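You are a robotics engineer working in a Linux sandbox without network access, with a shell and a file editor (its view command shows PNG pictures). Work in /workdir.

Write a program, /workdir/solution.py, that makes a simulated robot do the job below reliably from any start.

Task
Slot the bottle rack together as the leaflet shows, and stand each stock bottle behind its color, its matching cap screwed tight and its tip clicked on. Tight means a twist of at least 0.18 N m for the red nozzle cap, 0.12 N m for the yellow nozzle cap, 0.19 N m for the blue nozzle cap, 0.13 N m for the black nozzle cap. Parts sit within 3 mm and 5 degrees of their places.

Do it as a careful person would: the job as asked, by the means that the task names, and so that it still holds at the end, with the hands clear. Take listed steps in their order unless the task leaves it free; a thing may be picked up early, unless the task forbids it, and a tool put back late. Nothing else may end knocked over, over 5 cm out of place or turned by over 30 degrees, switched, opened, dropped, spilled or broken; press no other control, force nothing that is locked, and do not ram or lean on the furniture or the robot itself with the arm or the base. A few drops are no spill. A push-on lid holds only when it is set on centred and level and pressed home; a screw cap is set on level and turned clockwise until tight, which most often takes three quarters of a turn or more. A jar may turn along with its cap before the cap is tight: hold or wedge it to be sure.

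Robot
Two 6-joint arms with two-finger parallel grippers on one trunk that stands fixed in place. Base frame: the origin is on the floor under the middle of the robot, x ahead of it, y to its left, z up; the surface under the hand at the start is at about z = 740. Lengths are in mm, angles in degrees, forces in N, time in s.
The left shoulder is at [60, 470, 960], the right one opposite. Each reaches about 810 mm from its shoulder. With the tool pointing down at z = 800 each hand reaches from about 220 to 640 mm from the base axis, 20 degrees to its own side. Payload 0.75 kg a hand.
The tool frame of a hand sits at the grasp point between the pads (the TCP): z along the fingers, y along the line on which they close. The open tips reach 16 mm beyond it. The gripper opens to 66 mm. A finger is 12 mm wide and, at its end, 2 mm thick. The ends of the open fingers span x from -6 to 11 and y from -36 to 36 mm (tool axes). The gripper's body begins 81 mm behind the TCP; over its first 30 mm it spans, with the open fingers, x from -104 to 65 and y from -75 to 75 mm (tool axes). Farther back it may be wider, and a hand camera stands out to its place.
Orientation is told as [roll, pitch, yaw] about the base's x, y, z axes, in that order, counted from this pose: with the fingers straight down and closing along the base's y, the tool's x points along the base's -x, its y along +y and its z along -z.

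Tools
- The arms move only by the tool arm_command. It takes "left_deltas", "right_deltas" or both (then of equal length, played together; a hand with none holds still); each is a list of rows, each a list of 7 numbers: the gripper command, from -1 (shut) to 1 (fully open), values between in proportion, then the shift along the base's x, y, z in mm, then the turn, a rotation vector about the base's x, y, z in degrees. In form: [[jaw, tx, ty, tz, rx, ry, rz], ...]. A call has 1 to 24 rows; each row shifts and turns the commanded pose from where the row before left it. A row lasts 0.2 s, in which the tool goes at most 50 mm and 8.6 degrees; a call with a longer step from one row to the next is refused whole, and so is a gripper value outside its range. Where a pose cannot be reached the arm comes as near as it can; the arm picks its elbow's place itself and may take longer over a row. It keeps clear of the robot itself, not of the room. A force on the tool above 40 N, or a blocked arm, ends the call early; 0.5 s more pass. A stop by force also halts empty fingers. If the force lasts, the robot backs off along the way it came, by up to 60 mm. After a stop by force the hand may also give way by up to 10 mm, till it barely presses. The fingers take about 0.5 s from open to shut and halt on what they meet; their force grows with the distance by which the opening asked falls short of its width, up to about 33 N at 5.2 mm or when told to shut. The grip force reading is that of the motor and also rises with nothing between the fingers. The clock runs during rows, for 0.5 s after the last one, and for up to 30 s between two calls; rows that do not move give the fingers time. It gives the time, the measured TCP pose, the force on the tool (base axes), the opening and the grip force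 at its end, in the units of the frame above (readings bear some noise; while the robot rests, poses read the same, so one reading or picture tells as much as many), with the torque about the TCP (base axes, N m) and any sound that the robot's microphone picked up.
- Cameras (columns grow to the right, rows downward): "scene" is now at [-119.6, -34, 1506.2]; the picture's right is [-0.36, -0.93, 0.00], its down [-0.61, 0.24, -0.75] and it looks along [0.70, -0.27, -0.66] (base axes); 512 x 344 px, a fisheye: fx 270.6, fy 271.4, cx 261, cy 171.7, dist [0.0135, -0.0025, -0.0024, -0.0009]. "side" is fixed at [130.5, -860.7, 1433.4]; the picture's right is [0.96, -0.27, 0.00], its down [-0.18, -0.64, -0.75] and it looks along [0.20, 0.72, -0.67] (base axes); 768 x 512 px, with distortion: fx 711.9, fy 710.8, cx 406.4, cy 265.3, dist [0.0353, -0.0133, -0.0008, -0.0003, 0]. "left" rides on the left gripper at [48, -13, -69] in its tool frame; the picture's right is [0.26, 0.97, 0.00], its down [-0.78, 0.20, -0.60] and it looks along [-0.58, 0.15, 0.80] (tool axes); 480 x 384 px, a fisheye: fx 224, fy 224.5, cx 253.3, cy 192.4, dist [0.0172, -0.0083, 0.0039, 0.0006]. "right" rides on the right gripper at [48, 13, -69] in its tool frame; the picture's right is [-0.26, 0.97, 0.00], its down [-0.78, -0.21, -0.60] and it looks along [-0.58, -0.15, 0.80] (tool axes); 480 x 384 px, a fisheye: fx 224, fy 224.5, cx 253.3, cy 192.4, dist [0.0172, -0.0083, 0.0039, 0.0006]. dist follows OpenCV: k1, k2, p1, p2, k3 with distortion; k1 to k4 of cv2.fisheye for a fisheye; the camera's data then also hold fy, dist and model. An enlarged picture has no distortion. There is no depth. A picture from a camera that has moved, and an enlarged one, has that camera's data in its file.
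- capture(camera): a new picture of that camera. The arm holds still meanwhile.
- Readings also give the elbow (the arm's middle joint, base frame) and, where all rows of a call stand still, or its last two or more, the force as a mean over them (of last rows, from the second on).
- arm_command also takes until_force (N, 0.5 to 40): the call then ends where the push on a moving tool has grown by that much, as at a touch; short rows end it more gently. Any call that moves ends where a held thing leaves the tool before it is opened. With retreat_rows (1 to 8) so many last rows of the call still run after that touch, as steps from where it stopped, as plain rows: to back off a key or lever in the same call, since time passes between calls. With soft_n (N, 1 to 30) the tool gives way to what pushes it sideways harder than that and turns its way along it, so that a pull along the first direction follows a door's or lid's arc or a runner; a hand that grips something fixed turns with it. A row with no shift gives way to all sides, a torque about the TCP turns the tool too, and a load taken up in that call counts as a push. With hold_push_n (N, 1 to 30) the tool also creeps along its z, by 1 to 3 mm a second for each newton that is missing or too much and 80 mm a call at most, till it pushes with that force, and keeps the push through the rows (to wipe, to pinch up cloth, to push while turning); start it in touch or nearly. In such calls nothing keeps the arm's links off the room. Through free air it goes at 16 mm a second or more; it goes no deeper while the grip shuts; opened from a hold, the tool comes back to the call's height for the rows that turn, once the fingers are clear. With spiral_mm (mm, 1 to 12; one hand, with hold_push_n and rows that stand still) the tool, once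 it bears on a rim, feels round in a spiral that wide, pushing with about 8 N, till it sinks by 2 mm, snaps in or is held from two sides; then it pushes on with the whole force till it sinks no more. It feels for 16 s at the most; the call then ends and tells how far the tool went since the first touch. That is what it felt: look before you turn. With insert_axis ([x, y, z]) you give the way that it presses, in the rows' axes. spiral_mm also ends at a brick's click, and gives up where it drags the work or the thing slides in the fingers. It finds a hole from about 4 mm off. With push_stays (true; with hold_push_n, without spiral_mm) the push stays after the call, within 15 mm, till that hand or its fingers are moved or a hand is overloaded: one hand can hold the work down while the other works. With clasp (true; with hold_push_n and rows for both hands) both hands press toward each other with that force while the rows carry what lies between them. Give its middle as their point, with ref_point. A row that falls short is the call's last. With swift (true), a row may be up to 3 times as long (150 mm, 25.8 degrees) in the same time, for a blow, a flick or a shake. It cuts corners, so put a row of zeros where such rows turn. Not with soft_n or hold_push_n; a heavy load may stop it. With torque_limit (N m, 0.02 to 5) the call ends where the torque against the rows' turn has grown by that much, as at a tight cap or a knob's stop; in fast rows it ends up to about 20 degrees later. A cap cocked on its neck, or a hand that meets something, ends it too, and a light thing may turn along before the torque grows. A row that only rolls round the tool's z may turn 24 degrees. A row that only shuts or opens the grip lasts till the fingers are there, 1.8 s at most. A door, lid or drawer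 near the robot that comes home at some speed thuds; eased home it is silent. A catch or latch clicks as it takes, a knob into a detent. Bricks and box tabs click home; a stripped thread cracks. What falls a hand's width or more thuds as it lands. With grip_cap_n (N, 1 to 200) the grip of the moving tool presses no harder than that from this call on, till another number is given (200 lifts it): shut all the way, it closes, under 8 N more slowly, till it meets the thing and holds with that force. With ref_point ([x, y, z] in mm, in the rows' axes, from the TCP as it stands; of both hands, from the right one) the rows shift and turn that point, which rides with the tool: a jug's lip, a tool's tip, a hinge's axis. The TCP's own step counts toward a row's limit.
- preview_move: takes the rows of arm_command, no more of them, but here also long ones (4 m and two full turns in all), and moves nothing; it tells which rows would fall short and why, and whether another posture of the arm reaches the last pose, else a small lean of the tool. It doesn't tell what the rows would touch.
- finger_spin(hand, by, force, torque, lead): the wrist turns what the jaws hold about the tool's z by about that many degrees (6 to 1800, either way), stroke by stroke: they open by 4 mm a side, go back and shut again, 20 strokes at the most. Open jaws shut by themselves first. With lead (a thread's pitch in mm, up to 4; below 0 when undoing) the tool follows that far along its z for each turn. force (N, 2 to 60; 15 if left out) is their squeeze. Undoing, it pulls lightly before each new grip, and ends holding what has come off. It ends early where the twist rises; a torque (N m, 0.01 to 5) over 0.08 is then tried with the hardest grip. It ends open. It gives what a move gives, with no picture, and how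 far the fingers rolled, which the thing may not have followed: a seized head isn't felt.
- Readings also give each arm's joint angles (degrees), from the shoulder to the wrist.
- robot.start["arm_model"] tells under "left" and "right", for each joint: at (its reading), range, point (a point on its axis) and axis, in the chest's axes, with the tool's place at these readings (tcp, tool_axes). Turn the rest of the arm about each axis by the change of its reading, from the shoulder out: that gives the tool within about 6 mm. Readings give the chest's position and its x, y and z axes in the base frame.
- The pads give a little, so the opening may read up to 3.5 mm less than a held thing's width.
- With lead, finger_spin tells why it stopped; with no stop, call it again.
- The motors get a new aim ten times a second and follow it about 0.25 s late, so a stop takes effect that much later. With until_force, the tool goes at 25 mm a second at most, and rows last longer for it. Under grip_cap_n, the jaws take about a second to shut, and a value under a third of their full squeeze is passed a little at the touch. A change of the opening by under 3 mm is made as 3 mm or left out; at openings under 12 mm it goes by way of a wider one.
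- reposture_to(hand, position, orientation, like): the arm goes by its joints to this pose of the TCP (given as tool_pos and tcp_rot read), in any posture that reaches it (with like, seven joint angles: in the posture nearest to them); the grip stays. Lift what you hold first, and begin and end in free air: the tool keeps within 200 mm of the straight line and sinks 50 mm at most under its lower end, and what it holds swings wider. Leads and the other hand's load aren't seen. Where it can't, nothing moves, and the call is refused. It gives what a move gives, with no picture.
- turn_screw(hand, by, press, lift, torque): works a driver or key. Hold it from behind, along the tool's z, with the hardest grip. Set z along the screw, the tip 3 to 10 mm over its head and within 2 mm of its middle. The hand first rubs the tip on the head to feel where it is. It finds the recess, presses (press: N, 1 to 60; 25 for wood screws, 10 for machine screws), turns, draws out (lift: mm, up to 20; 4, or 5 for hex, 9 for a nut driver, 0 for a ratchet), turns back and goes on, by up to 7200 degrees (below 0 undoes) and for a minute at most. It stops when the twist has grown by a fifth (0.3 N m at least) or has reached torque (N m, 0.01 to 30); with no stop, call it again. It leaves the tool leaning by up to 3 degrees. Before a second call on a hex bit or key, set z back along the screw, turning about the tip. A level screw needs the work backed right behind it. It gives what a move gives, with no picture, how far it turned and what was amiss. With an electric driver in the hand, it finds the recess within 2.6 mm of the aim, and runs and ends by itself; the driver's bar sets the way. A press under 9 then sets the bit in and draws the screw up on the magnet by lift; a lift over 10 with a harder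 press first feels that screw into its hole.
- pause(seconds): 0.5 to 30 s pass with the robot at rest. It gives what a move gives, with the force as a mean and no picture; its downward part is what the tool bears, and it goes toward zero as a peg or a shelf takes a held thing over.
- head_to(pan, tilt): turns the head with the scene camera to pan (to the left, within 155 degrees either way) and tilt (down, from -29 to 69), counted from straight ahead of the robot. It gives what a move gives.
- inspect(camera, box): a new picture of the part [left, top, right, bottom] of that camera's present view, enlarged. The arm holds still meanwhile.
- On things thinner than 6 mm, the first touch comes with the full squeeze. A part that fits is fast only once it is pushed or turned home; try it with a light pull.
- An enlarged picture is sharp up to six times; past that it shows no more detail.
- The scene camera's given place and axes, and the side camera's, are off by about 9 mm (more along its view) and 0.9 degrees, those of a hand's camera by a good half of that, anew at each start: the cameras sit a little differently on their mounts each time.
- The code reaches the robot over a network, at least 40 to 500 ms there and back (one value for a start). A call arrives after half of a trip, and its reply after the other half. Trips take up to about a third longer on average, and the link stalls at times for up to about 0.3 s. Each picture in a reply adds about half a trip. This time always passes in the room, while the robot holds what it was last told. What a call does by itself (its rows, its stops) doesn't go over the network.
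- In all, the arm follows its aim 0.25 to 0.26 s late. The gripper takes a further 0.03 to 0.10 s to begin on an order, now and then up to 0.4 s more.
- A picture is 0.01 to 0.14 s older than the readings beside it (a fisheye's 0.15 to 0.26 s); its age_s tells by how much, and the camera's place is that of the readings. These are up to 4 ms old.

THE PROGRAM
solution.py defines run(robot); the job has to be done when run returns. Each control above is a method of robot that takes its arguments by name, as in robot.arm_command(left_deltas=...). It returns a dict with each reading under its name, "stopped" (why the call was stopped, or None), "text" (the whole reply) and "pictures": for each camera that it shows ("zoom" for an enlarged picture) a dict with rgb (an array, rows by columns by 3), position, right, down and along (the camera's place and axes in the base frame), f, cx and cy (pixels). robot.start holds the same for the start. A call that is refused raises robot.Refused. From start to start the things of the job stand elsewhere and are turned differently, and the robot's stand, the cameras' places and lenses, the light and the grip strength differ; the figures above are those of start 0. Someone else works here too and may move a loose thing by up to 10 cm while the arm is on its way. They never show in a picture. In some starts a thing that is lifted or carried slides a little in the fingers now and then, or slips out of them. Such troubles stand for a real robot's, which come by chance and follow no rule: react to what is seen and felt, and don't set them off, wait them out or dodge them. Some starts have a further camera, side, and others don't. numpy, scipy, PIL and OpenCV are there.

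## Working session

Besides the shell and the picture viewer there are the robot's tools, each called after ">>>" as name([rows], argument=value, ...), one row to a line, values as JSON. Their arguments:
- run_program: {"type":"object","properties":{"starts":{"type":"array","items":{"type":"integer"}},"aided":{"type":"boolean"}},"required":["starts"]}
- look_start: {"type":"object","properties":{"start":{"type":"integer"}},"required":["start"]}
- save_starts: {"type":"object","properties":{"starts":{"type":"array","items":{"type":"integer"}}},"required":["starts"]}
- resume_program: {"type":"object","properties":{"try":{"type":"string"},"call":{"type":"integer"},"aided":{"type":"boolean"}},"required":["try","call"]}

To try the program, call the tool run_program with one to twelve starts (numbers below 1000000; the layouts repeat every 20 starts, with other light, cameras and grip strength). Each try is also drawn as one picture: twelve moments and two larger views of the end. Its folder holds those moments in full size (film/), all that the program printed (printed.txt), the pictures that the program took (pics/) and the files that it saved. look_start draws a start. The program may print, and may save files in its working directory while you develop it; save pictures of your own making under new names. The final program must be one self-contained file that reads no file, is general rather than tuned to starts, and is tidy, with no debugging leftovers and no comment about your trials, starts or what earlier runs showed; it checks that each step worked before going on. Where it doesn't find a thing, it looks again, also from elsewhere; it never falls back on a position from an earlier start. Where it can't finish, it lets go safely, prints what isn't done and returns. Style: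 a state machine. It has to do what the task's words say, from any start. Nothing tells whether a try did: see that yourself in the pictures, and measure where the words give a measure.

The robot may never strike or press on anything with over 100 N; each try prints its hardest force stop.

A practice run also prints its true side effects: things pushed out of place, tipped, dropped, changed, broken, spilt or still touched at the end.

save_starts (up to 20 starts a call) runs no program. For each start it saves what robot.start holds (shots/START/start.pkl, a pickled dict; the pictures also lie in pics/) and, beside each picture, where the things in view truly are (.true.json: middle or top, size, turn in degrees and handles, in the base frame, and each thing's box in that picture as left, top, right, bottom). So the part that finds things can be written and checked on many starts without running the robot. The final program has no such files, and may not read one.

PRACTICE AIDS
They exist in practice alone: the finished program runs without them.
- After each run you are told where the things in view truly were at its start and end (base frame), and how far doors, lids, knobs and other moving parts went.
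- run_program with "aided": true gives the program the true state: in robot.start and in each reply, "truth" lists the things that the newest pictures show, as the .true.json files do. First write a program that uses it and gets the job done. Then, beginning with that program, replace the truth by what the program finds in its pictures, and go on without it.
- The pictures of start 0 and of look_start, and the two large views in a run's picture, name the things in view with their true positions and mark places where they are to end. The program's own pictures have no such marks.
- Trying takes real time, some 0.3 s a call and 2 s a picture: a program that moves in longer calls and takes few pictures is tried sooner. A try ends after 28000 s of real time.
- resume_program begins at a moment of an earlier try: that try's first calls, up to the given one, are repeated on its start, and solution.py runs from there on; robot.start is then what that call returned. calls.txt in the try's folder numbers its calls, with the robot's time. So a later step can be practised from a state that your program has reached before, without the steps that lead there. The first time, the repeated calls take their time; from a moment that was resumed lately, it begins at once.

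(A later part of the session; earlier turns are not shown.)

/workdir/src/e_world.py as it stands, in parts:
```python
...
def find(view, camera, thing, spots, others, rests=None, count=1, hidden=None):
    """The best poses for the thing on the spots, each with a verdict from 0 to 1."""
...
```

View /workdir/tmp/s.png

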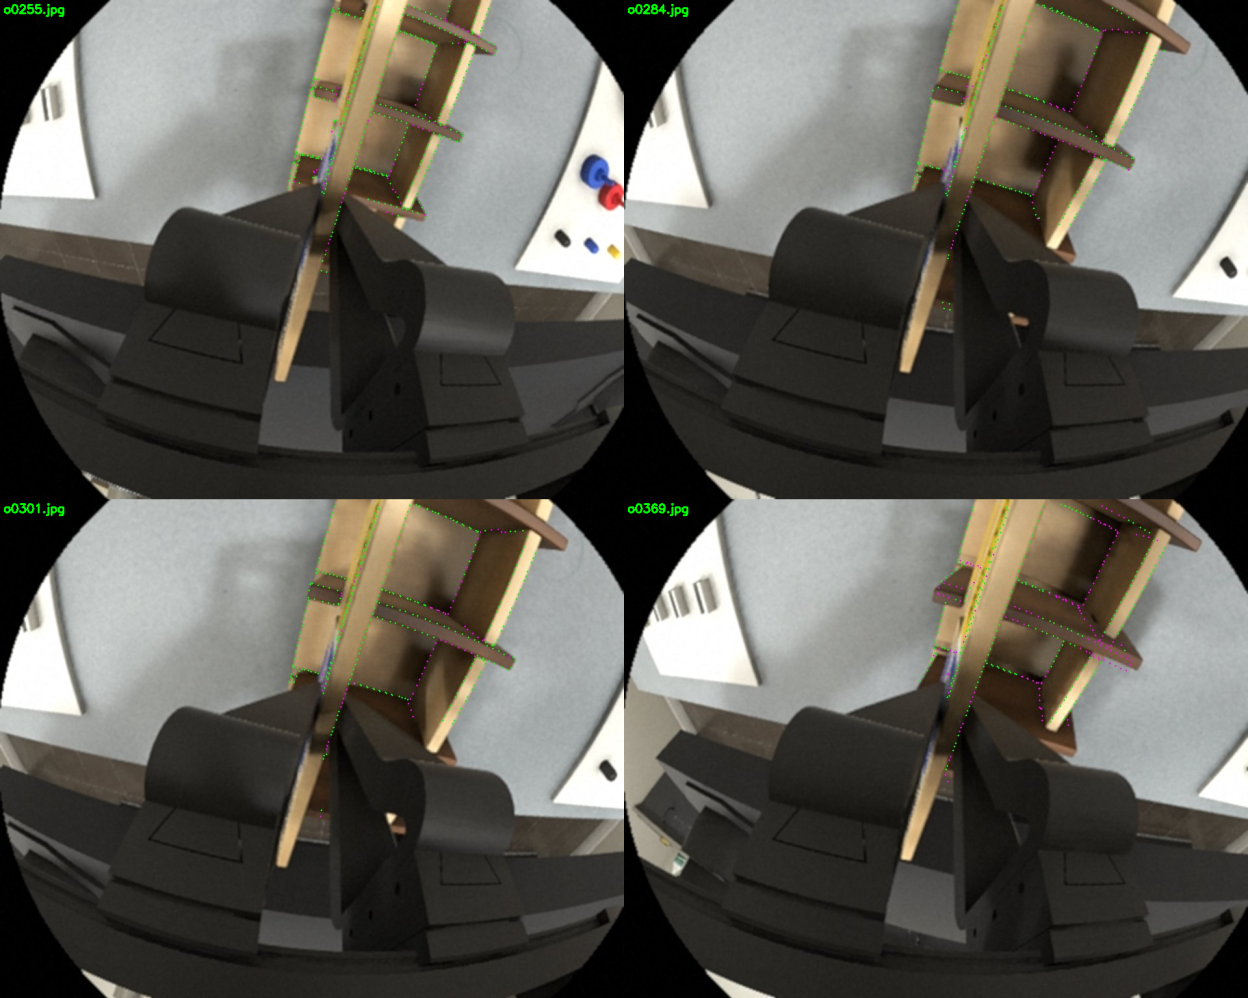

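```bash
cd /workdir; python3 - <<'E'
import re,numpy as np,collections,glob
np.set_printoptions(precision=1,suppress=True)
d=collections.defaultdict(list)
for f in sorted(glob.glob('runs/024_start*/log.txt')):
    prev=''
    for l in open(f):
        if 'BIAS' in l:
            k=l.split()[3]; v=[np.array(x.split(),float) for x in re.findall(r'\[([^\]]*)\]',l)[1:]]
            d[k].append(np.r_[v[0],v[1]])
            if 'SLID' in prev or np.abs(v[1]).max()>2.6: print(f[14:17],l.split()[0],k,v[0],v[1],prev[prev.find('HELD'):prev.rfind('[')])
        if ' look ' in l: prev=l
for k,v in d.items(): v=np.array(v); print(k,len(v),'median',np.median(v,0),'mad*1.5',1.5*np.median(abs(v-np.median(v,0)),0))
E
```

```text
140 [77 divider [ 0.5 -3.2  1.8] [ 0.2 -2.7  0.4] HELD 0.84/109 [ 0.7 -0.4 -1.6 -0.2  1.2 -0.6] 
140 [801 tip [ 1.1 -0.4 -0.6] [ 1.1 -0.4 -0.6] HELD 0.81/21 [ 1.  -0.1 -0.3  0.2  3.4 -0.2] SLID 
140 [839 tip [ 0.2 -0.2 -0.2] [ 0.2 -0.2 -0.2] HELD 0.93/29 [-0.2 -0.1  0.1 -0.2  3.   0.4] SLID 
142 [73 divider [ 0.1 -1.3  1.1] [ 0.1 -1.3  1.1] HELD 0.98/81 [-4.3  0.3  4.3 -0.3 -6.7  0.2] SLID 
142 [183 divider [ 0.3 -1.4  0.4] [ 0.5 -2.8  1.6] HELD 0.89/79 [-3.4  0.1  0.8  0.2 -4.2 -0.3] 
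142 [297 divider [-0.   1.1  1.7] [-0.2  3.7 -2. ] HELD 0.97/88 [ 5.2  0.  -4.3 -0.4  7.2  0.3] 
142 [309 divider [ 0.6 -1.2  1.7] [ 0.6 -1.2  1.7] HELD 0.93/90 [ 9.8 -0.2 -5.7 -0.4 12.6 -0.5] SLID 
142 [358 divider [ 0.3  0.7 -0.3] [ 0.3  0.7 -0.3] HELD 0.84/107 [ 2.7  0.  -3.8  0.8  8.4  0.6] SLID 
142 [474 divider [-0.1  0.4  2.3] [-0.1  0.4  2.3] HELD 0.76/86 [-2.1  0.3 -1.8 -0.7 -2.6 -0.6] SLID 
142 [633 bottle [0.  0.2 0.9] [0.2 1.2 5.7] HELD 0.79/188 [ 2.3 -0.1  4.3 -0.1 -0.   0.1] 
142 [635 bottle [0.7 0.8 1.5] [0.8 1.8 6.3] HELD 0.79/192 [ 2.4 -0.1  4.3 -0.1  0.1  0.1] 
142 [811 cap [-0.1 -1.8  0.2] [-0.  -3.  -2.2] HELD 0.86/98 [-0.8 -0.3 -2.5  0.6 -0.8 -0.4] 
145 [118 divider [-0.2 -2.  -1.5] [ 0.2 -3.4  0.2] HELD 0.88/77 [-4.   0.4  1.5 -0.  -5.5 -0.6] 
145 [982 tip [-0.6  1.   0.8] [-0.6  1.   0.8] HELD 0.90/29 [ 4.4  0.4  1.9 -0.7 -6.8  0.5] SLID 
147 [255 rail [ 0.4 -0.5  5.9] [ 0.4 -0.5  5.9] HELD 0.88/121 [ 1.7  0.1 -7.  -1.4  3.  -0.5] SLID 
147 [257 rail [-0.6 -1.3  7.4] [-0.5 -1.2  6.1] HELD 0.88/118 [ 0.5  0.1 -1.3 -0.3  1.1 -0.2] 
147 [270 rail [-0.8 -1.5  5.3] [ 0.2 -1.5  3.4] HELD 0.84/117 [ 1.9  0.1 -2.  -0.1  2.5  0.2] 
147 [272 rail [-2.  -0.7  8.3] [-2.  -0.7  8.3] HELD 0.89/114 [ 4.3  1.3 -4.7 -1.9  5.8  0. ] SLID 
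147 [274 rail [-2.  -0.5  8.6] [-1.9 -0.8  7.7] HELD 0.81/109 [ 0.2  0.5 -0.9 -0.4  0.6  0. ] 
147 [284 rail [-2.8  0.6  7.2] [-2.7  0.4  8.4] HELD 0.86/111 [-0.5  0.5  1.2 -0.5 -1.6 -0. ] 
147 [301 rail [-2.1  1.1  6. ] [-2.   0.8  6.3] HELD 0.84/110 [-0.2  0.5  0.3 -0.6 -0.6  0.1] 
147 [318 rail [-2.9  0.6  5. ] [-2.9  0.3  4.6] HELD 0.86/109 [-0.1  0.5 -0.4 -0.5 -0.1  0. ] 
147 [335 rail [-2.9  1.   5.8] [-2.9  0.6  4.3] HELD 0.88/107 [ 0.2  0.5 -1.5 -0.5  0.7 -0.1] 
147 [354 rail [-1.6  1.8  7. ] [-1.6  1.8  7. ] HELD 0.86/104 [-0.7  0.8 -4.2 -0.7  1.5  0.6] SLID 
147 [356 rail [-2.7  2.3  6.6] [-2.7  2.1  5.7] HELD 0.85/104 [ 0.   0.3 -0.9 -0.5  0.3 -0.2] 
147 [367 rail [-5.6  1.6  6.1] [-5.6  1.3  5. ] HELD 0.83/103 [ 0.1  0.1 -1.2 -0.3  0.6 -0.3] 
147 [369 rail [-6.5  1.2  7. ] [-6.5  1.   6. ] HELD 0.87/104 [ 0.   0.2 -1.1 -0.3  0.4 -0.3] 
147 [371 rail [-1.9  1.2  6.3] [-1.8  1.   5.7] HELD 0.83/105 [ 0.   0.1 -0.6 -0.1  0.2 -0.2] 
147 [385 rail [-2.3  2.   6.3] [-2.2  1.7  5.6] HELD 0.81/105 [ 0.1  0.1 -0.8  0.   0.4 -0.1] 
147 [387 rail [-2.7  1.2  6.7] [-2.6  1.   5.7] HELD 0.79/103 [ 0.1  0.  -1.  -0.   0.5 -0.2] 
147 [399 rail [-4.1  2.2  6.5] [-4.   1.8  5.6] HELD 0.80/105 [ 0.2  0.1 -1.   0.   0.8 -0.1] 
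147 [401 rail [-4.   1.7  6. ] [-3.9  1.4  5.3] HELD 0.74/105 [ 0.1  0.  -0.8  0.1  0.6 -0. ] 
147 [403 rail [-2.3  1.2  6.6] [-2.3  1.   5.9] HELD 0.78/105 [ 0.   0.  -0.7  0.1  0.3 -0. ] 
147 [418 rail [-2.8  0.6  7.6] [-2.8  0.3  5.9] HELD 0.79/103 [ 0.3  0.2 -1.7 -0.1  1.3 -0.2] 
147 [420 rail [-2.5  1.1  5.8] [-2.5  0.9  5.3] HELD 0.81/105 [-0.1  0.1 -0.5  0.2 -0.  -0. ] 
147 [432 rail [-2.7  1.2  6.2] [-2.7  1.   5.9] HELD 0.78/105 [-0.1  0.1 -0.3  0.2 -0.   0. ] 
147 [449 rail [-3.3  1.2  6.2] [-3.2  1.   5.8] HELD 0.78/105 [-0.2  0.  -0.4  0.2 -0.3 -0.2] 
147 [464 rail [-2.6  1.5  5.3] [-2.6  1.3  5. ] HELD 0.80/104 [-0.2  0.1 -0.4  0.1 -0.2 -0.1] 
147 [466 rail [-3.3  1.1  5.5] [-3.3  1.   5.2] HELD 0.80/105 [-0.2  0.  -0.3  0.1 -0.4 -0.2] 
147 [1199 tip [-0.9  0.4 -0.3] [-0.9  0.4 -0.3] HELD 0.61/23 [ 2.  -0.4  0.5  0.6  7.2  0.5] SLID 
151 [328 bottle [0.5 0.8 1.5] [-1.1 -0.5  4. ] HELD 0.72/231 [ 2.2  0.2  1.4  0.1 -1.3  0. ] 
151 [330 bottle [0.2 0.8 1.8] [-1.3 -0.5  4.3] HELD 0.66/231 [ 2.3  0.2  1.4 -0.  -1.2  0.1] 
156 [362 divider [ 0.4 -0.9  1.9] [ 0.4 -0.9  1.9] HELD 0.93/99 [ 6.6 -0.4 -4.5  0.1  8.9  0. ] SLID 
156 [384 divider [ 0.1 -1.7  2. ] [ 0.1 -1.7  2. ] HELD 0.90/96 [ 5.5  0.1 -4.3 -0.1  8.7  0. ] SLID 
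divider 167 median [ 0.1 -0.3  1.1  0.   0.   0.3] mad*1.5 [0.5 0.9 0.9 0.4 1.2 0.9]
rail 51 median [-0.5  0.5  2.7 -0.5  0.3  1.6] mad*1.5 [1.8 1.  4.8 2.1 0.9 3.9]
bottle 41 median [ 0.1  0.3  0.2  0.1  0.  -0.2] mad*1.5 [0.3 0.8 0.5 0.5 1.  1.3]
cap 35 median [ 0.1  0.3  0.2  0.1 -0.4 -0.6] mad*1.5 [0.8 0.9 0.4 0.9 1.2 0.9]
tip 17 median [ 0.4  0.1  0.3  0.3 -0.1  0.1] mad*1.5 [0.8 0.6 0.9 0.6 0.8 0.9]
```

```bash
cd /workdir && ls && wc -l src/*.py && cat src/a_geom.py src/b_shapes.py
```

```text
build.py
exp
pics
runs
shots
solution.py
src
start0
tmp
   156 src/a_geom.py
   244 src/b_shapes.py
   423 src/c_vision.py
   278 src/d_arm.py
   266 src/e_world.py
   140 src/f_scene.py
   259 src/g_plan.py
   387 src/h_skills.py
   265 src/i_job.py
  2418 total
import collections
import enum
import functools
import itertools
import math
import numpy as np
import cv2
from scipy.linalg import block_diag
from scipy.ndimage import median_filter
from scipy.spatial import ConvexHull
from scipy.spatial.transform import Rotation

DOWN = np.diag([-1.0, 1.0, -1.0])
UP = np.array([0.0, 0.0, 1.0])


def vec(*values):
    return np.array(values, float)


def unit(v):
    return np.asarray(v, float) / np.linalg.norm(v)


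def turn(rotvec_deg):
    return cv2.Rodrigues(np.radians(np.asarray(rotvec_deg, float)))[0]


def rotvec(R):
    return Rotation.from_matrix(R).as_rotvec(degrees=True)


def rot_z(deg):
    c, s = math.cos(math.radians(deg)), math.sin(math.radians(deg))
    return np.array([[c, -s, 0], [s, c, 0], [0, 0, 1.0]])


def rot_y(deg):
    c, s = math.cos(math.radians(deg)), math.sin(math.radians(deg))
    return np.array([[c, 0, s], [0, 1.0, 0], [-s, 0, c]])


def rot_x(deg):
    c, s = math.cos(math.radians(deg)), math.sin(math.radians(deg))
    return np.array([[1.0, 0, 0], [0, c, -s], [0, s, c]])


def pose(p=(0, 0, 0), R=None):
    T = np.eye(4)
    T[:3, 3] = p
    if R is not None:
        T[:3, :3] = R
    return T


def inv(T):
    return pose(-T[:3, :3].T @ T[:3, 3], T[:3, :3].T)


def apply(T, points):
    return np.asarray(points, float) @ T[:3, :3].T + T[:3, 3]


def shifted(T, d):
    return pose(T[:3, 3] + d, T[:3, :3])


def wrap(deg):
    return (deg + 180.0) % 360.0 - 180.0


def heading(v):
    return math.degrees(math.atan2(v[1], v[0]))


def angle_between(a, b):
    return math.degrees(math.acos(np.clip(unit(a) @ unit(b), -1, 1)))


def tool_rotation(yaw, lean=0.0):
    """Fingers down, leaning by `lean` toward the heading `yaw`; the camera trails that heading."""
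    return rot_z(yaw) @ rot_y(-lean) @ DOWN


class Chain:
    """Kinematics of one arm: waist, shoulder, elbow and a spherical wrist."""

    def __init__(self, model, chest):
        used = [0, 1, 3, 4, 5, 6]
        point, axis = np.array(model["point"]), np.array(model["axis"])
        self.limits = np.array(model["range"])[used]
        self.shoulder = point[1] + chest
        self.side = math.copysign(1.0, axis[0][2])
        upper = point[3] - point[1]
        self.upper = np.linalg.norm(upper)
        self.fore = np.linalg.norm(point[5] - point[3])
        self.hand = np.linalg.norm(np.array(model["tcp"]) - point[5])
        ahead = rot_z(self.side * model["at"][0])[:, 0]
        self.crook = math.degrees(math.atan2(upper @ ahead, upper[2])) - model["at"][1]

    def frames(self, q):
        """Elbow, wrist and tool pose at the joint angles q."""
        waist = rot_z(self.side * q[0])
        elbow = self.shoulder + waist @ rot_y(q[1] + self.crook)[:, 2] * self.upper
        fore = waist @ rot_y(q[1] + q[2])
        wrist = elbow + fore[:, 2] * self.fore
        R = fore @ rot_z(self.side * q[3]) @ rot_y(q[4]) @ rot_z(self.side * q[5])
        return elbow, wrist, pose(wrist + R[:, 2] * self.hand, R)

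    def forward(self, q):
        return self.frames(q)[2]

    def solve(self, T, near=None):
        """Joint angles for the tool pose T, or None: elbow up, wrist bent as at `near` or else forward."""
        d = T[:3, 3] - T[:3, 2] * self.hand - self.shoulder
        r, span = math.hypot(d[0], d[1]), np.linalg.norm(d)
        bend = (span ** 2 - self.upper ** 2 - self.fore ** 2) / (2 * self.upper * self.fore)
        if abs(bend) >= 1:
            return None
        bend = math.acos(bend)
        lift = math.atan2(r, d[2]) - math.atan2(self.fore * math.sin(bend), self.upper + self.fore * math.cos(bend))
        q = np.zeros(6)
        q[0] = self.side * heading(d)
        q[1] = math.degrees(lift) - self.crook
        q[2] = math.degrees(bend) + self.crook
        W = (rot_z(self.side * q[0]) @ rot_y(q[1] + q[2])).T @ T[:3, :3]
        q[3] = self.side * math.degrees(math.atan2(W[1, 2], W[0, 2]))
        q[4] = math.degrees(math.acos(np.clip(W[2, 2], -1, 1)))
        q[5] = self.side * math.degrees(math.atan2(W[2, 1], -W[2, 0]))
        if near is not None:
            if near[4] < 0:
                q[3:] = wrap(q[3] + 180), -q[4], q[5] + 180
            q[5] = near[5] + wrap(q[5] - near[5])
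        return q

    def jacobian(self, q):
        """Tool shift (mm) and turn (degrees) for one degree of each joint."""
        T = self.forward(q)
        J = np.zeros((6, 6))
        for j in range(6):
            U = self.forward(q + 0.01 * np.eye(6)[j])
            J[:, j] = np.r_[U[:3, 3] - T[:3, 3], rotvec(U[:3, :3] @ T[:3, :3].T)] / 0.01
        return J


def read_pose(reply, hand):
    roll, pitch, yaw = reply[hand + "_tcp_rot"]
    return pose(reply[hand + "_tool_pos"], rot_z(yaw) @ rot_y(pitch) @ rot_x(roll) @ DOWN)


def read_joints(reply, hand):
    return np.array(reply[hand + "_joint angles"], float)[[0, 1, 3, 4, 5, 6]]


def pose_angles(T):
    return Rotation.from_matrix(T[:3, :3] @ DOWN).as_euler("xyz", degrees=True)


# ---------------------------------------------------------------- solid models

PINE, WALNUT, RED, YELLOW, BLUE, BLACK, WHITE, TABLE, OPEN, SHEEN, BORE = range(11)
COLORS = {"red": RED, "yellow": YELLOW, "blue": BLUE, "black": BLACK}


class Faceted:
    """A union of convex pieces, with the straight edges that a camera can follow. `blocks` are boxes
    that enclose it; `labels` are (left, right, bottom, top, material) on its face toward -y."""

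    def __init__(self, material, pieces, edges, blocks=(), labels=(), step=2.0):
        self.material, self.blocks, self.labels = material, np.array(blocks, float), labels
        width = max(len(piece) for piece in pieces)
        self.planes = np.array([list(piece) + [piece[0]] * (width - len(piece)) for piece in pieces], np.float32)
        points, tangents = [], []
        for a, b in edges:
            a, b = vec(*a), vec(*b)
            n = max(1, int(np.linalg.norm(b - a) / step))
            points += [a + (b - a) * (i + 0.5) / n for i in range(n)]
            tangents += [(b - a) / n] * n
        self.points, self.tangents = np.array(points), np.array(tangents)
        corners = np.array(edges, float).reshape(-1, 3)
        self.middle = (corners.min(0) + corners.max(0)) / 2
        self.radius = np.linalg.norm(corners - self.middle, axis=1).max() + 2

    def outline(self, eye):
        return self.points, self.tangents

    def cast(self, eye, rays):
        """Distance to the first hit, and its material and normal."""
        normals = self.planes[..., :3]
        slope = (rays.astype(np.float32) @ normals.reshape(-1, 3).T).reshape(len(rays), *normals.shape[:2])
        slope[np.abs(slope) < 1e-7] = 1e-7
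        t = (self.planes[..., 3] - normals @ eye).astype(np.float32) / slope
        entries = np.where(slope < 0, t, -np.inf)
        enter = entries.max(2)
        leave = np.where(slope > 0, t, np.inf).min(2)
        enter = np.where((enter < leave) & (enter > 0), enter, np.inf)
        rows, piece = np.arange(len(rays)), enter.argmin(1)
        depth, normal = enter[rows, piece], normals[piece, entries[rows, piece].argmax(1)]
        material = np.full(len(rays), self.material)
        x, _, z = (eye + rays * np.minimum(depth, 1e4)[:, None]).T
        for left, right, bottom, top, paint in self.labels:
            material[(normal[:, 1] < -0.9) & (left < x) & (x < right) & (bottom < z) & (z < top)] = paint
        if self.labels:
            material[(normal[:, 1] < -0.9) & (rays[:, 1] < 0.3)] = SHEEN
        return depth, material, normal

    def gap(self, points):
        """How far the points lie outside."""
        return box_gap(np.maximum(self.blocks[:, :1] - points, points - self.blocks[:, 1:]))


def box_gap(excess):
    return (np.linalg.norm(np.maximum(excess, 0), axis=-1) + np.minimum(excess.max(-1), 0)).min(0)


def box_planes(low, high):
    return [(*(-np.eye(3)[k]), -low[k]) for k in range(3)] + [(*np.eye(3)[k], high[k]) for k in range(3)]


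def notched_plate(half, y, z, top=(), bottom=(), bevel=0.25):
    """Pieces and edges of a plate along x; each notch is (middle, width, depth)."""
    notches = sorted([(*n, True) for n in top] + [(*n, False) for n in bottom])
    pieces, start = [], -half
    for middle, width, depth, on_top in notches:
        pieces.append(box_planes((start, y[0], z[0]), (middle - width / 2, y[1], z[1])))
        low, high = (z[0], z[1] - depth) if on_top else (z[0] + depth, z[1])
        pieces.append(box_planes((middle - width / 2 - 1, y[0], low), (middle + width / 2 + 1, y[1], high)))
        start = middle + width / 2
    pieces.append(box_planes((start, y[0], z[0]), (half, y[1], z[1])))
    end, z0, z1 = half - bevel, z[0] + bevel, z[1] - bevel
    ring = [(-end, z0)]
    for middle, width, depth in sorted(bottom):
        w = width / 2 + bevel
        ring += [(middle - w, z0), (middle - w, z0 + depth), (middle + w, z0 + depth), (middle + w, z0)]
    ring += [(end, z0), (end, z1)]
    for middle, width, depth in sorted(top, reverse=True):
        w = width / 2 + bevel
        ring += [(middle + w, z1), (middle + w, z1 - depth), (middle - w, z1 - depth), (middle - w, z1)]
    ring.append((-end, z1))
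    faces = (y[0] + bevel, y[1] - bevel)
    edges = [((a[0], face, a[1]), (b[0], face, b[1])) for a, b in zip(ring, ring[1:] + ring[:1]) for face in faces]
    edges += [((x, faces[0], h), (x, faces[1], h)) for x, h in ring]
    return pieces, edges


class Turned:
    """A body of revolution about z. Each profile row is radius, height, the material up to
    the next row, and whether the circle there shows as an edge. `drums` (radius, top) enclose it."""

    def __init__(self, material, profile, drums, step=1.0):
        self.material, self.drums, self.step = material, np.array(drums, float), step
        table = np.array(profile, float)
        self.r0, self.z0, self.r1, self.z1 = table[:-1, 0], table[:-1, 1], table[1:, 0], table[1:, 1]
        self.materials = table[:-1, 2].astype(int)
        self.middle = vec(0, 0, (table[:, 1].min() + table[:, 1].max()) / 2)
        self.radius = np.hypot(table[:, 0], table[:, 1] - self.middle[2]).max() + 2
        points, tangents, faces, drawn = [], [], [], []
        for k, (r, z, _, shows) in enumerate(profile[1:-1], 1):
            a = np.arange(0, 2 * math.pi, step / r)
            outward = np.c_[np.cos(a), np.sin(a), np.zeros(len(a))]
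            points.append(r * outward + z * UP)
            tangents.append(np.cross(UP, outward) * step)
            faces.append([(self.z1[j] - self.z0[j]) * outward - (self.r1[j] - self.r0[j]) * UP for j in (k - 1, k)])
            drawn += [bool(shows)] * len(a)
        self.points, self.tangents, self.faces, self.drawn = np.vstack(points), np.vstack(tangents), np.hstack(faces), np.array(drawn)

    def outline(self, eye):
        use = self.drawn | ((self.faces * (eye - self.points)).sum(-1).prod(0) < 0)
        points, tangents = [self.points[use]], [self.tangents[use]]
        bearing, distance = math.atan2(eye[1], eye[0]), math.hypot(eye[0], eye[1]) + 1e-9
        for r0, z0, r1, z1 in zip(self.r0, self.z0, self.r1, self.z1):
            if z1 - z0 < 0.5:
                continue
            grazing = (r0 + (r1 - r0) * (eye[2] - z0) / (z1 - z0)) / distance
            if abs(grazing) < 1:
                n = max(1, int(math.hypot(r1 - r0, z1 - z0) / self.step))
                for a in (bearing - math.acos(grazing), bearing + math.acos(grazing)):
                    low, high = vec(r0 * math.cos(a), r0 * math.sin(a), z0), vec(r1 * math.cos(a), r1 * math.sin(a), z1)
                    points.append(low + np.outer((np.arange(n) + 0.5) / n, high - low))
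                    tangents.append(np.tile((high - low) / n, (n, 1)))
        return np.vstack(points), np.vstack(tangents)

    def cast(self, eye, rays):
        dr, dz = self.r1 - self.r0, self.z1 - self.z0
        dz = np.where(np.abs(dz) < 0.01, 0.01, dz)
        k = dr / dz
        base, rate = self.r0 + k * (eye[2] - self.z0), rays[:, 2:] * k
        a = (rays[:, :2] ** 2).sum(1)[:, None] - rate ** 2
        b = (rays[:, :2] @ eye[:2])[:, None] - rate * base
        square = b * b - a * (eye[:2] @ eye[:2] - base ** 2)
        root = np.sqrt(np.maximum(square, 0))
        t = np.stack([-b - root, -b + root]) / np.where(np.abs(a) < 1e-12, 1e-12, a)
        share = (eye[2] + t * rays[:, 2:] - self.z0) / dz
        t = np.where((square > 0) & (share >= 0) & (share <= 1) & (t > 0), t, np.inf).min(0)
        part = t.argmin(1)
        t = t[np.arange(len(rays)), part]
        outward = eye[:2] + rays[:, :2] * np.where(np.isfinite(t), t, 0)[:, None]
        outward /= np.linalg.norm(outward, axis=1, keepdims=True) + 1e-9
        normal = np.c_[outward * dz[part, None], -dr[part]] / np.hypot(dr, dz)[part, None]
        return t, self.materials[part], normal

    def gap(self, points):
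        height = np.maximum(points[:, 2] - self.drums[:, 1:], -points[:, 2])
        return box_gap(np.dstack([np.hypot(points[:, 0], points[:, 1]) - self.drums[:, :1], height]))


def hull_planes(points):
    return [(*row[:3], -row[3]) for row in np.unique(ConvexHull(points).equations.round(5), axis=0)]


@functools.lru_cache(maxsize=64)
def fingers_shape(opening, margin=0.0):
    """Both fingers in the tool's frame, fattened outward by `margin`."""
    pieces, edges = [], []
    for side in (-1, 1):
        def section(back):
            inner = opening / 2 - 0.2 + 0.09 * back
            outer = inner + 1.15 + 0.303 * back
            near, far = 8.93 + 0.216 * back, -1.0 - 0.343 * back
            return [(x, side * y, FINGER_END - back) for x, y in ((near, inner), (far, inner), (far, outer), (near, outer))]

        end = section(0)
        knuckle = [(x, side * (opening / 2 + y), z) for y in (4.5, 27)
                   for x, z in ((18, -27), (30, -41), (33.5, -48), (30, -56), (24, -80), (-24, -80), (-24, -45))]
        for corners in (end + section(66), knuckle):
            pieces.append([(*p[:3], p[3] + (margin if p[1] * side > -0.9 else 0)) for p in hull_planes(corners)])
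        edges += [(end[0], end[1]), (end[3], section(30)[3]), (end[1], section(52)[1])]
    shape = Faceted(BLACK, pieces, edges, step=1.0)
    shape.middle, shape.radius = vec(0, 0, -30), 200.0
    return shape


@functools.lru_cache(maxsize=64)
def hand_beads(opening):
    """Balls (x, y, z, radius) that fill the fingers, the gripper's body and the camera, in the tool's frame."""
    beads = []
    for back in (1, 6, 11, 17, 24, 32, 41, 51, 62):
        r = 0.6 + 0.15 * back
        across = np.linspace(-1 - 0.343 * back + r, 8.9 + 0.216 * back - r, 3)
        beads += [(x, side * (opening / 2 + 0.09 * back + r), FINGER_END - back, r) for x in across for side in (-1, 1)]
    knuckles = ((8, -34), (22, -48), (0, -52), (-14, -54), (16, -68), (-14, -70))
    beads += [(x, side * (opening / 2 + 16), z, 12) for x, z in knuckles for side in (-1, 1)]
    beads += [(x, y, -88, 13) for x in (-14, 14) for y in np.linspace(-64, 64, 8)]
    beads += [(x, y, z, 16) for x, z in ((-52, -122), (-74, -118), (-95, -114)) for y in (-10, 10)]
    beads += [(54, y, -77, 13) for y in (-15, 0, 15)]
    return np.array(beads + [(0, 0, z, 40) for z in (-120, -160, -200)], float)


FINGER_END, FINGER_MIDDLE = 16.0, 4.0
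PITCH, SLOT, HALF_SPAN = 57.0, 6.8, 28.5
FLOOR_TOP, GROOVE_FLOOR, RACK_TOP = 12.0, 9.0, 62.0
STATIONS = [PITCH * k for k in range(-2, 3)]
CELLS = {name: PITCH * (k - 1.5) for k, name in enumerate(COLORS)}
DIVIDER_HEIGHT, RAIL_HEIGHT, BOTTLE_HEIGHT, CAP_HEIGHT, TIP_HEIGHT = 53.0, 50.0, 106.0, 33.5, 18.7


def rack_base_shape():
    floor = notched_plate(132, (-48, 48), (0, FLOOR_TOP), top=[(x, SLOT, FLOOR_TOP - GROOVE_FLOOR) for x in STATIONS])
    wall = notched_plate(132, (HALF_SPAN - 3, HALF_SPAN + 3), (FLOOR_TOP, RACK_TOP), top=[(x, SLOT, 25.7) for x in STATIONS])
    blocks = [((-132, -48, 0), (132, 48, FLOOR_TOP)), ((-132, HALF_SPAN - 3, 0), (132, HALF_SPAN + 3, RACK_TOP))]
    return Faceted(PINE, floor[0] + wall[0], floor[1] + wall[1], blocks)


def divider_shape():
    pieces, edges = notched_plate(44, (-3, 3), (0, DIVIDER_HEIGHT), [(-HALF_SPAN, SLOT, 28)], [(HALF_SPAN, SLOT, 28.3)])
    return Faceted(WALNUT, pieces, edges, [((-44, -3, 0), (44, 3, DIVIDER_HEIGHT))], step=1.0)


def rail_shape():
    pieces, edges = notched_plate(132, (-3, 3), (0, RAIL_HEIGHT), bottom=[(x, SLOT, 24.5) for x in STATIONS])
    labels = [(-114, 114, 26.5, 47.5, WHITE)]
    for name, x in CELLS.items():
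        labels += [(x - 25.5, x + 25.5, 28.5, 45.3, COLORS[name]), (x - 14.8, x + 14.8, 6, 20, COLORS[name])]
    for left, right, bottom, top, _ in labels[1:]:
        ring = [(left, -3, bottom), (right, -3, bottom), (right, -3, top), (left, -3, top)]
        edges += zip(ring, ring[1:] + ring[:1])
    return Faceted(PINE, pieces, edges, [((-132, -3, 0), (132, 3, RAIL_HEIGHT))], labels, step=1.5)


def bottle_shape(c):
    return Turned(c, [(0, 0, WHITE, 0), (21.5, 0, WHITE, 0), (23.4, 2, WHITE, 0), (23.4, 14, c, 1), (23.4, 79, WHITE, 1),
                      (23.4, 84, WHITE, 0), (21.8, 87.5, WHITE, 0), (13, 93, WHITE, 0), (13, BOTTLE_HEIGHT, WHITE, 0),
                      (12.2, BOTTLE_HEIGHT, BORE, 1), (12.2, 92, BORE, 0), (0, 92, BORE, 0)], [(23.4, 85), (20.5, 89), (13, BOTTLE_HEIGHT)])


def cap_shape(c):
    return Turned(c, [(0, 0, c, 0), (16.2, 0, c, 1), (16.2, 13, c, 1), (7.2, 13, c, 0), (4.6, 18.5, c, 0), (3, 18.5, c, 0),
                      (3, 27, c, 0), (1.7, CAP_HEIGHT, c, 1), (0, CAP_HEIGHT, c, 0)],
                  [(16.3, 13), (7, 18.5), (3, CAP_HEIGHT)], step=0.6)


def tip_shape(c):
    return Turned(c, [(0, 0, c, 0), (6.25, 0, c, 1), (6.25, 15, c, 0), (5.6, 17, c, 0), (4.2, TIP_HEIGHT - 0.2, c, 1),
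                      (0, TIP_HEIGHT, c, 0)], [(6.25, TIP_HEIGHT)], step=0.5)


BASE, DIVIDER, RAIL = rack_base_shape(), divider_shape(), rail_shape()
BOTTLE = {name: bottle_shape(c) for name, c in COLORS.items()}
CAP = {name: cap_shape(c) for name, c in COLORS.items()}
TIP = {name: tip_shape(c) for name, c in COLORS.items()}
```

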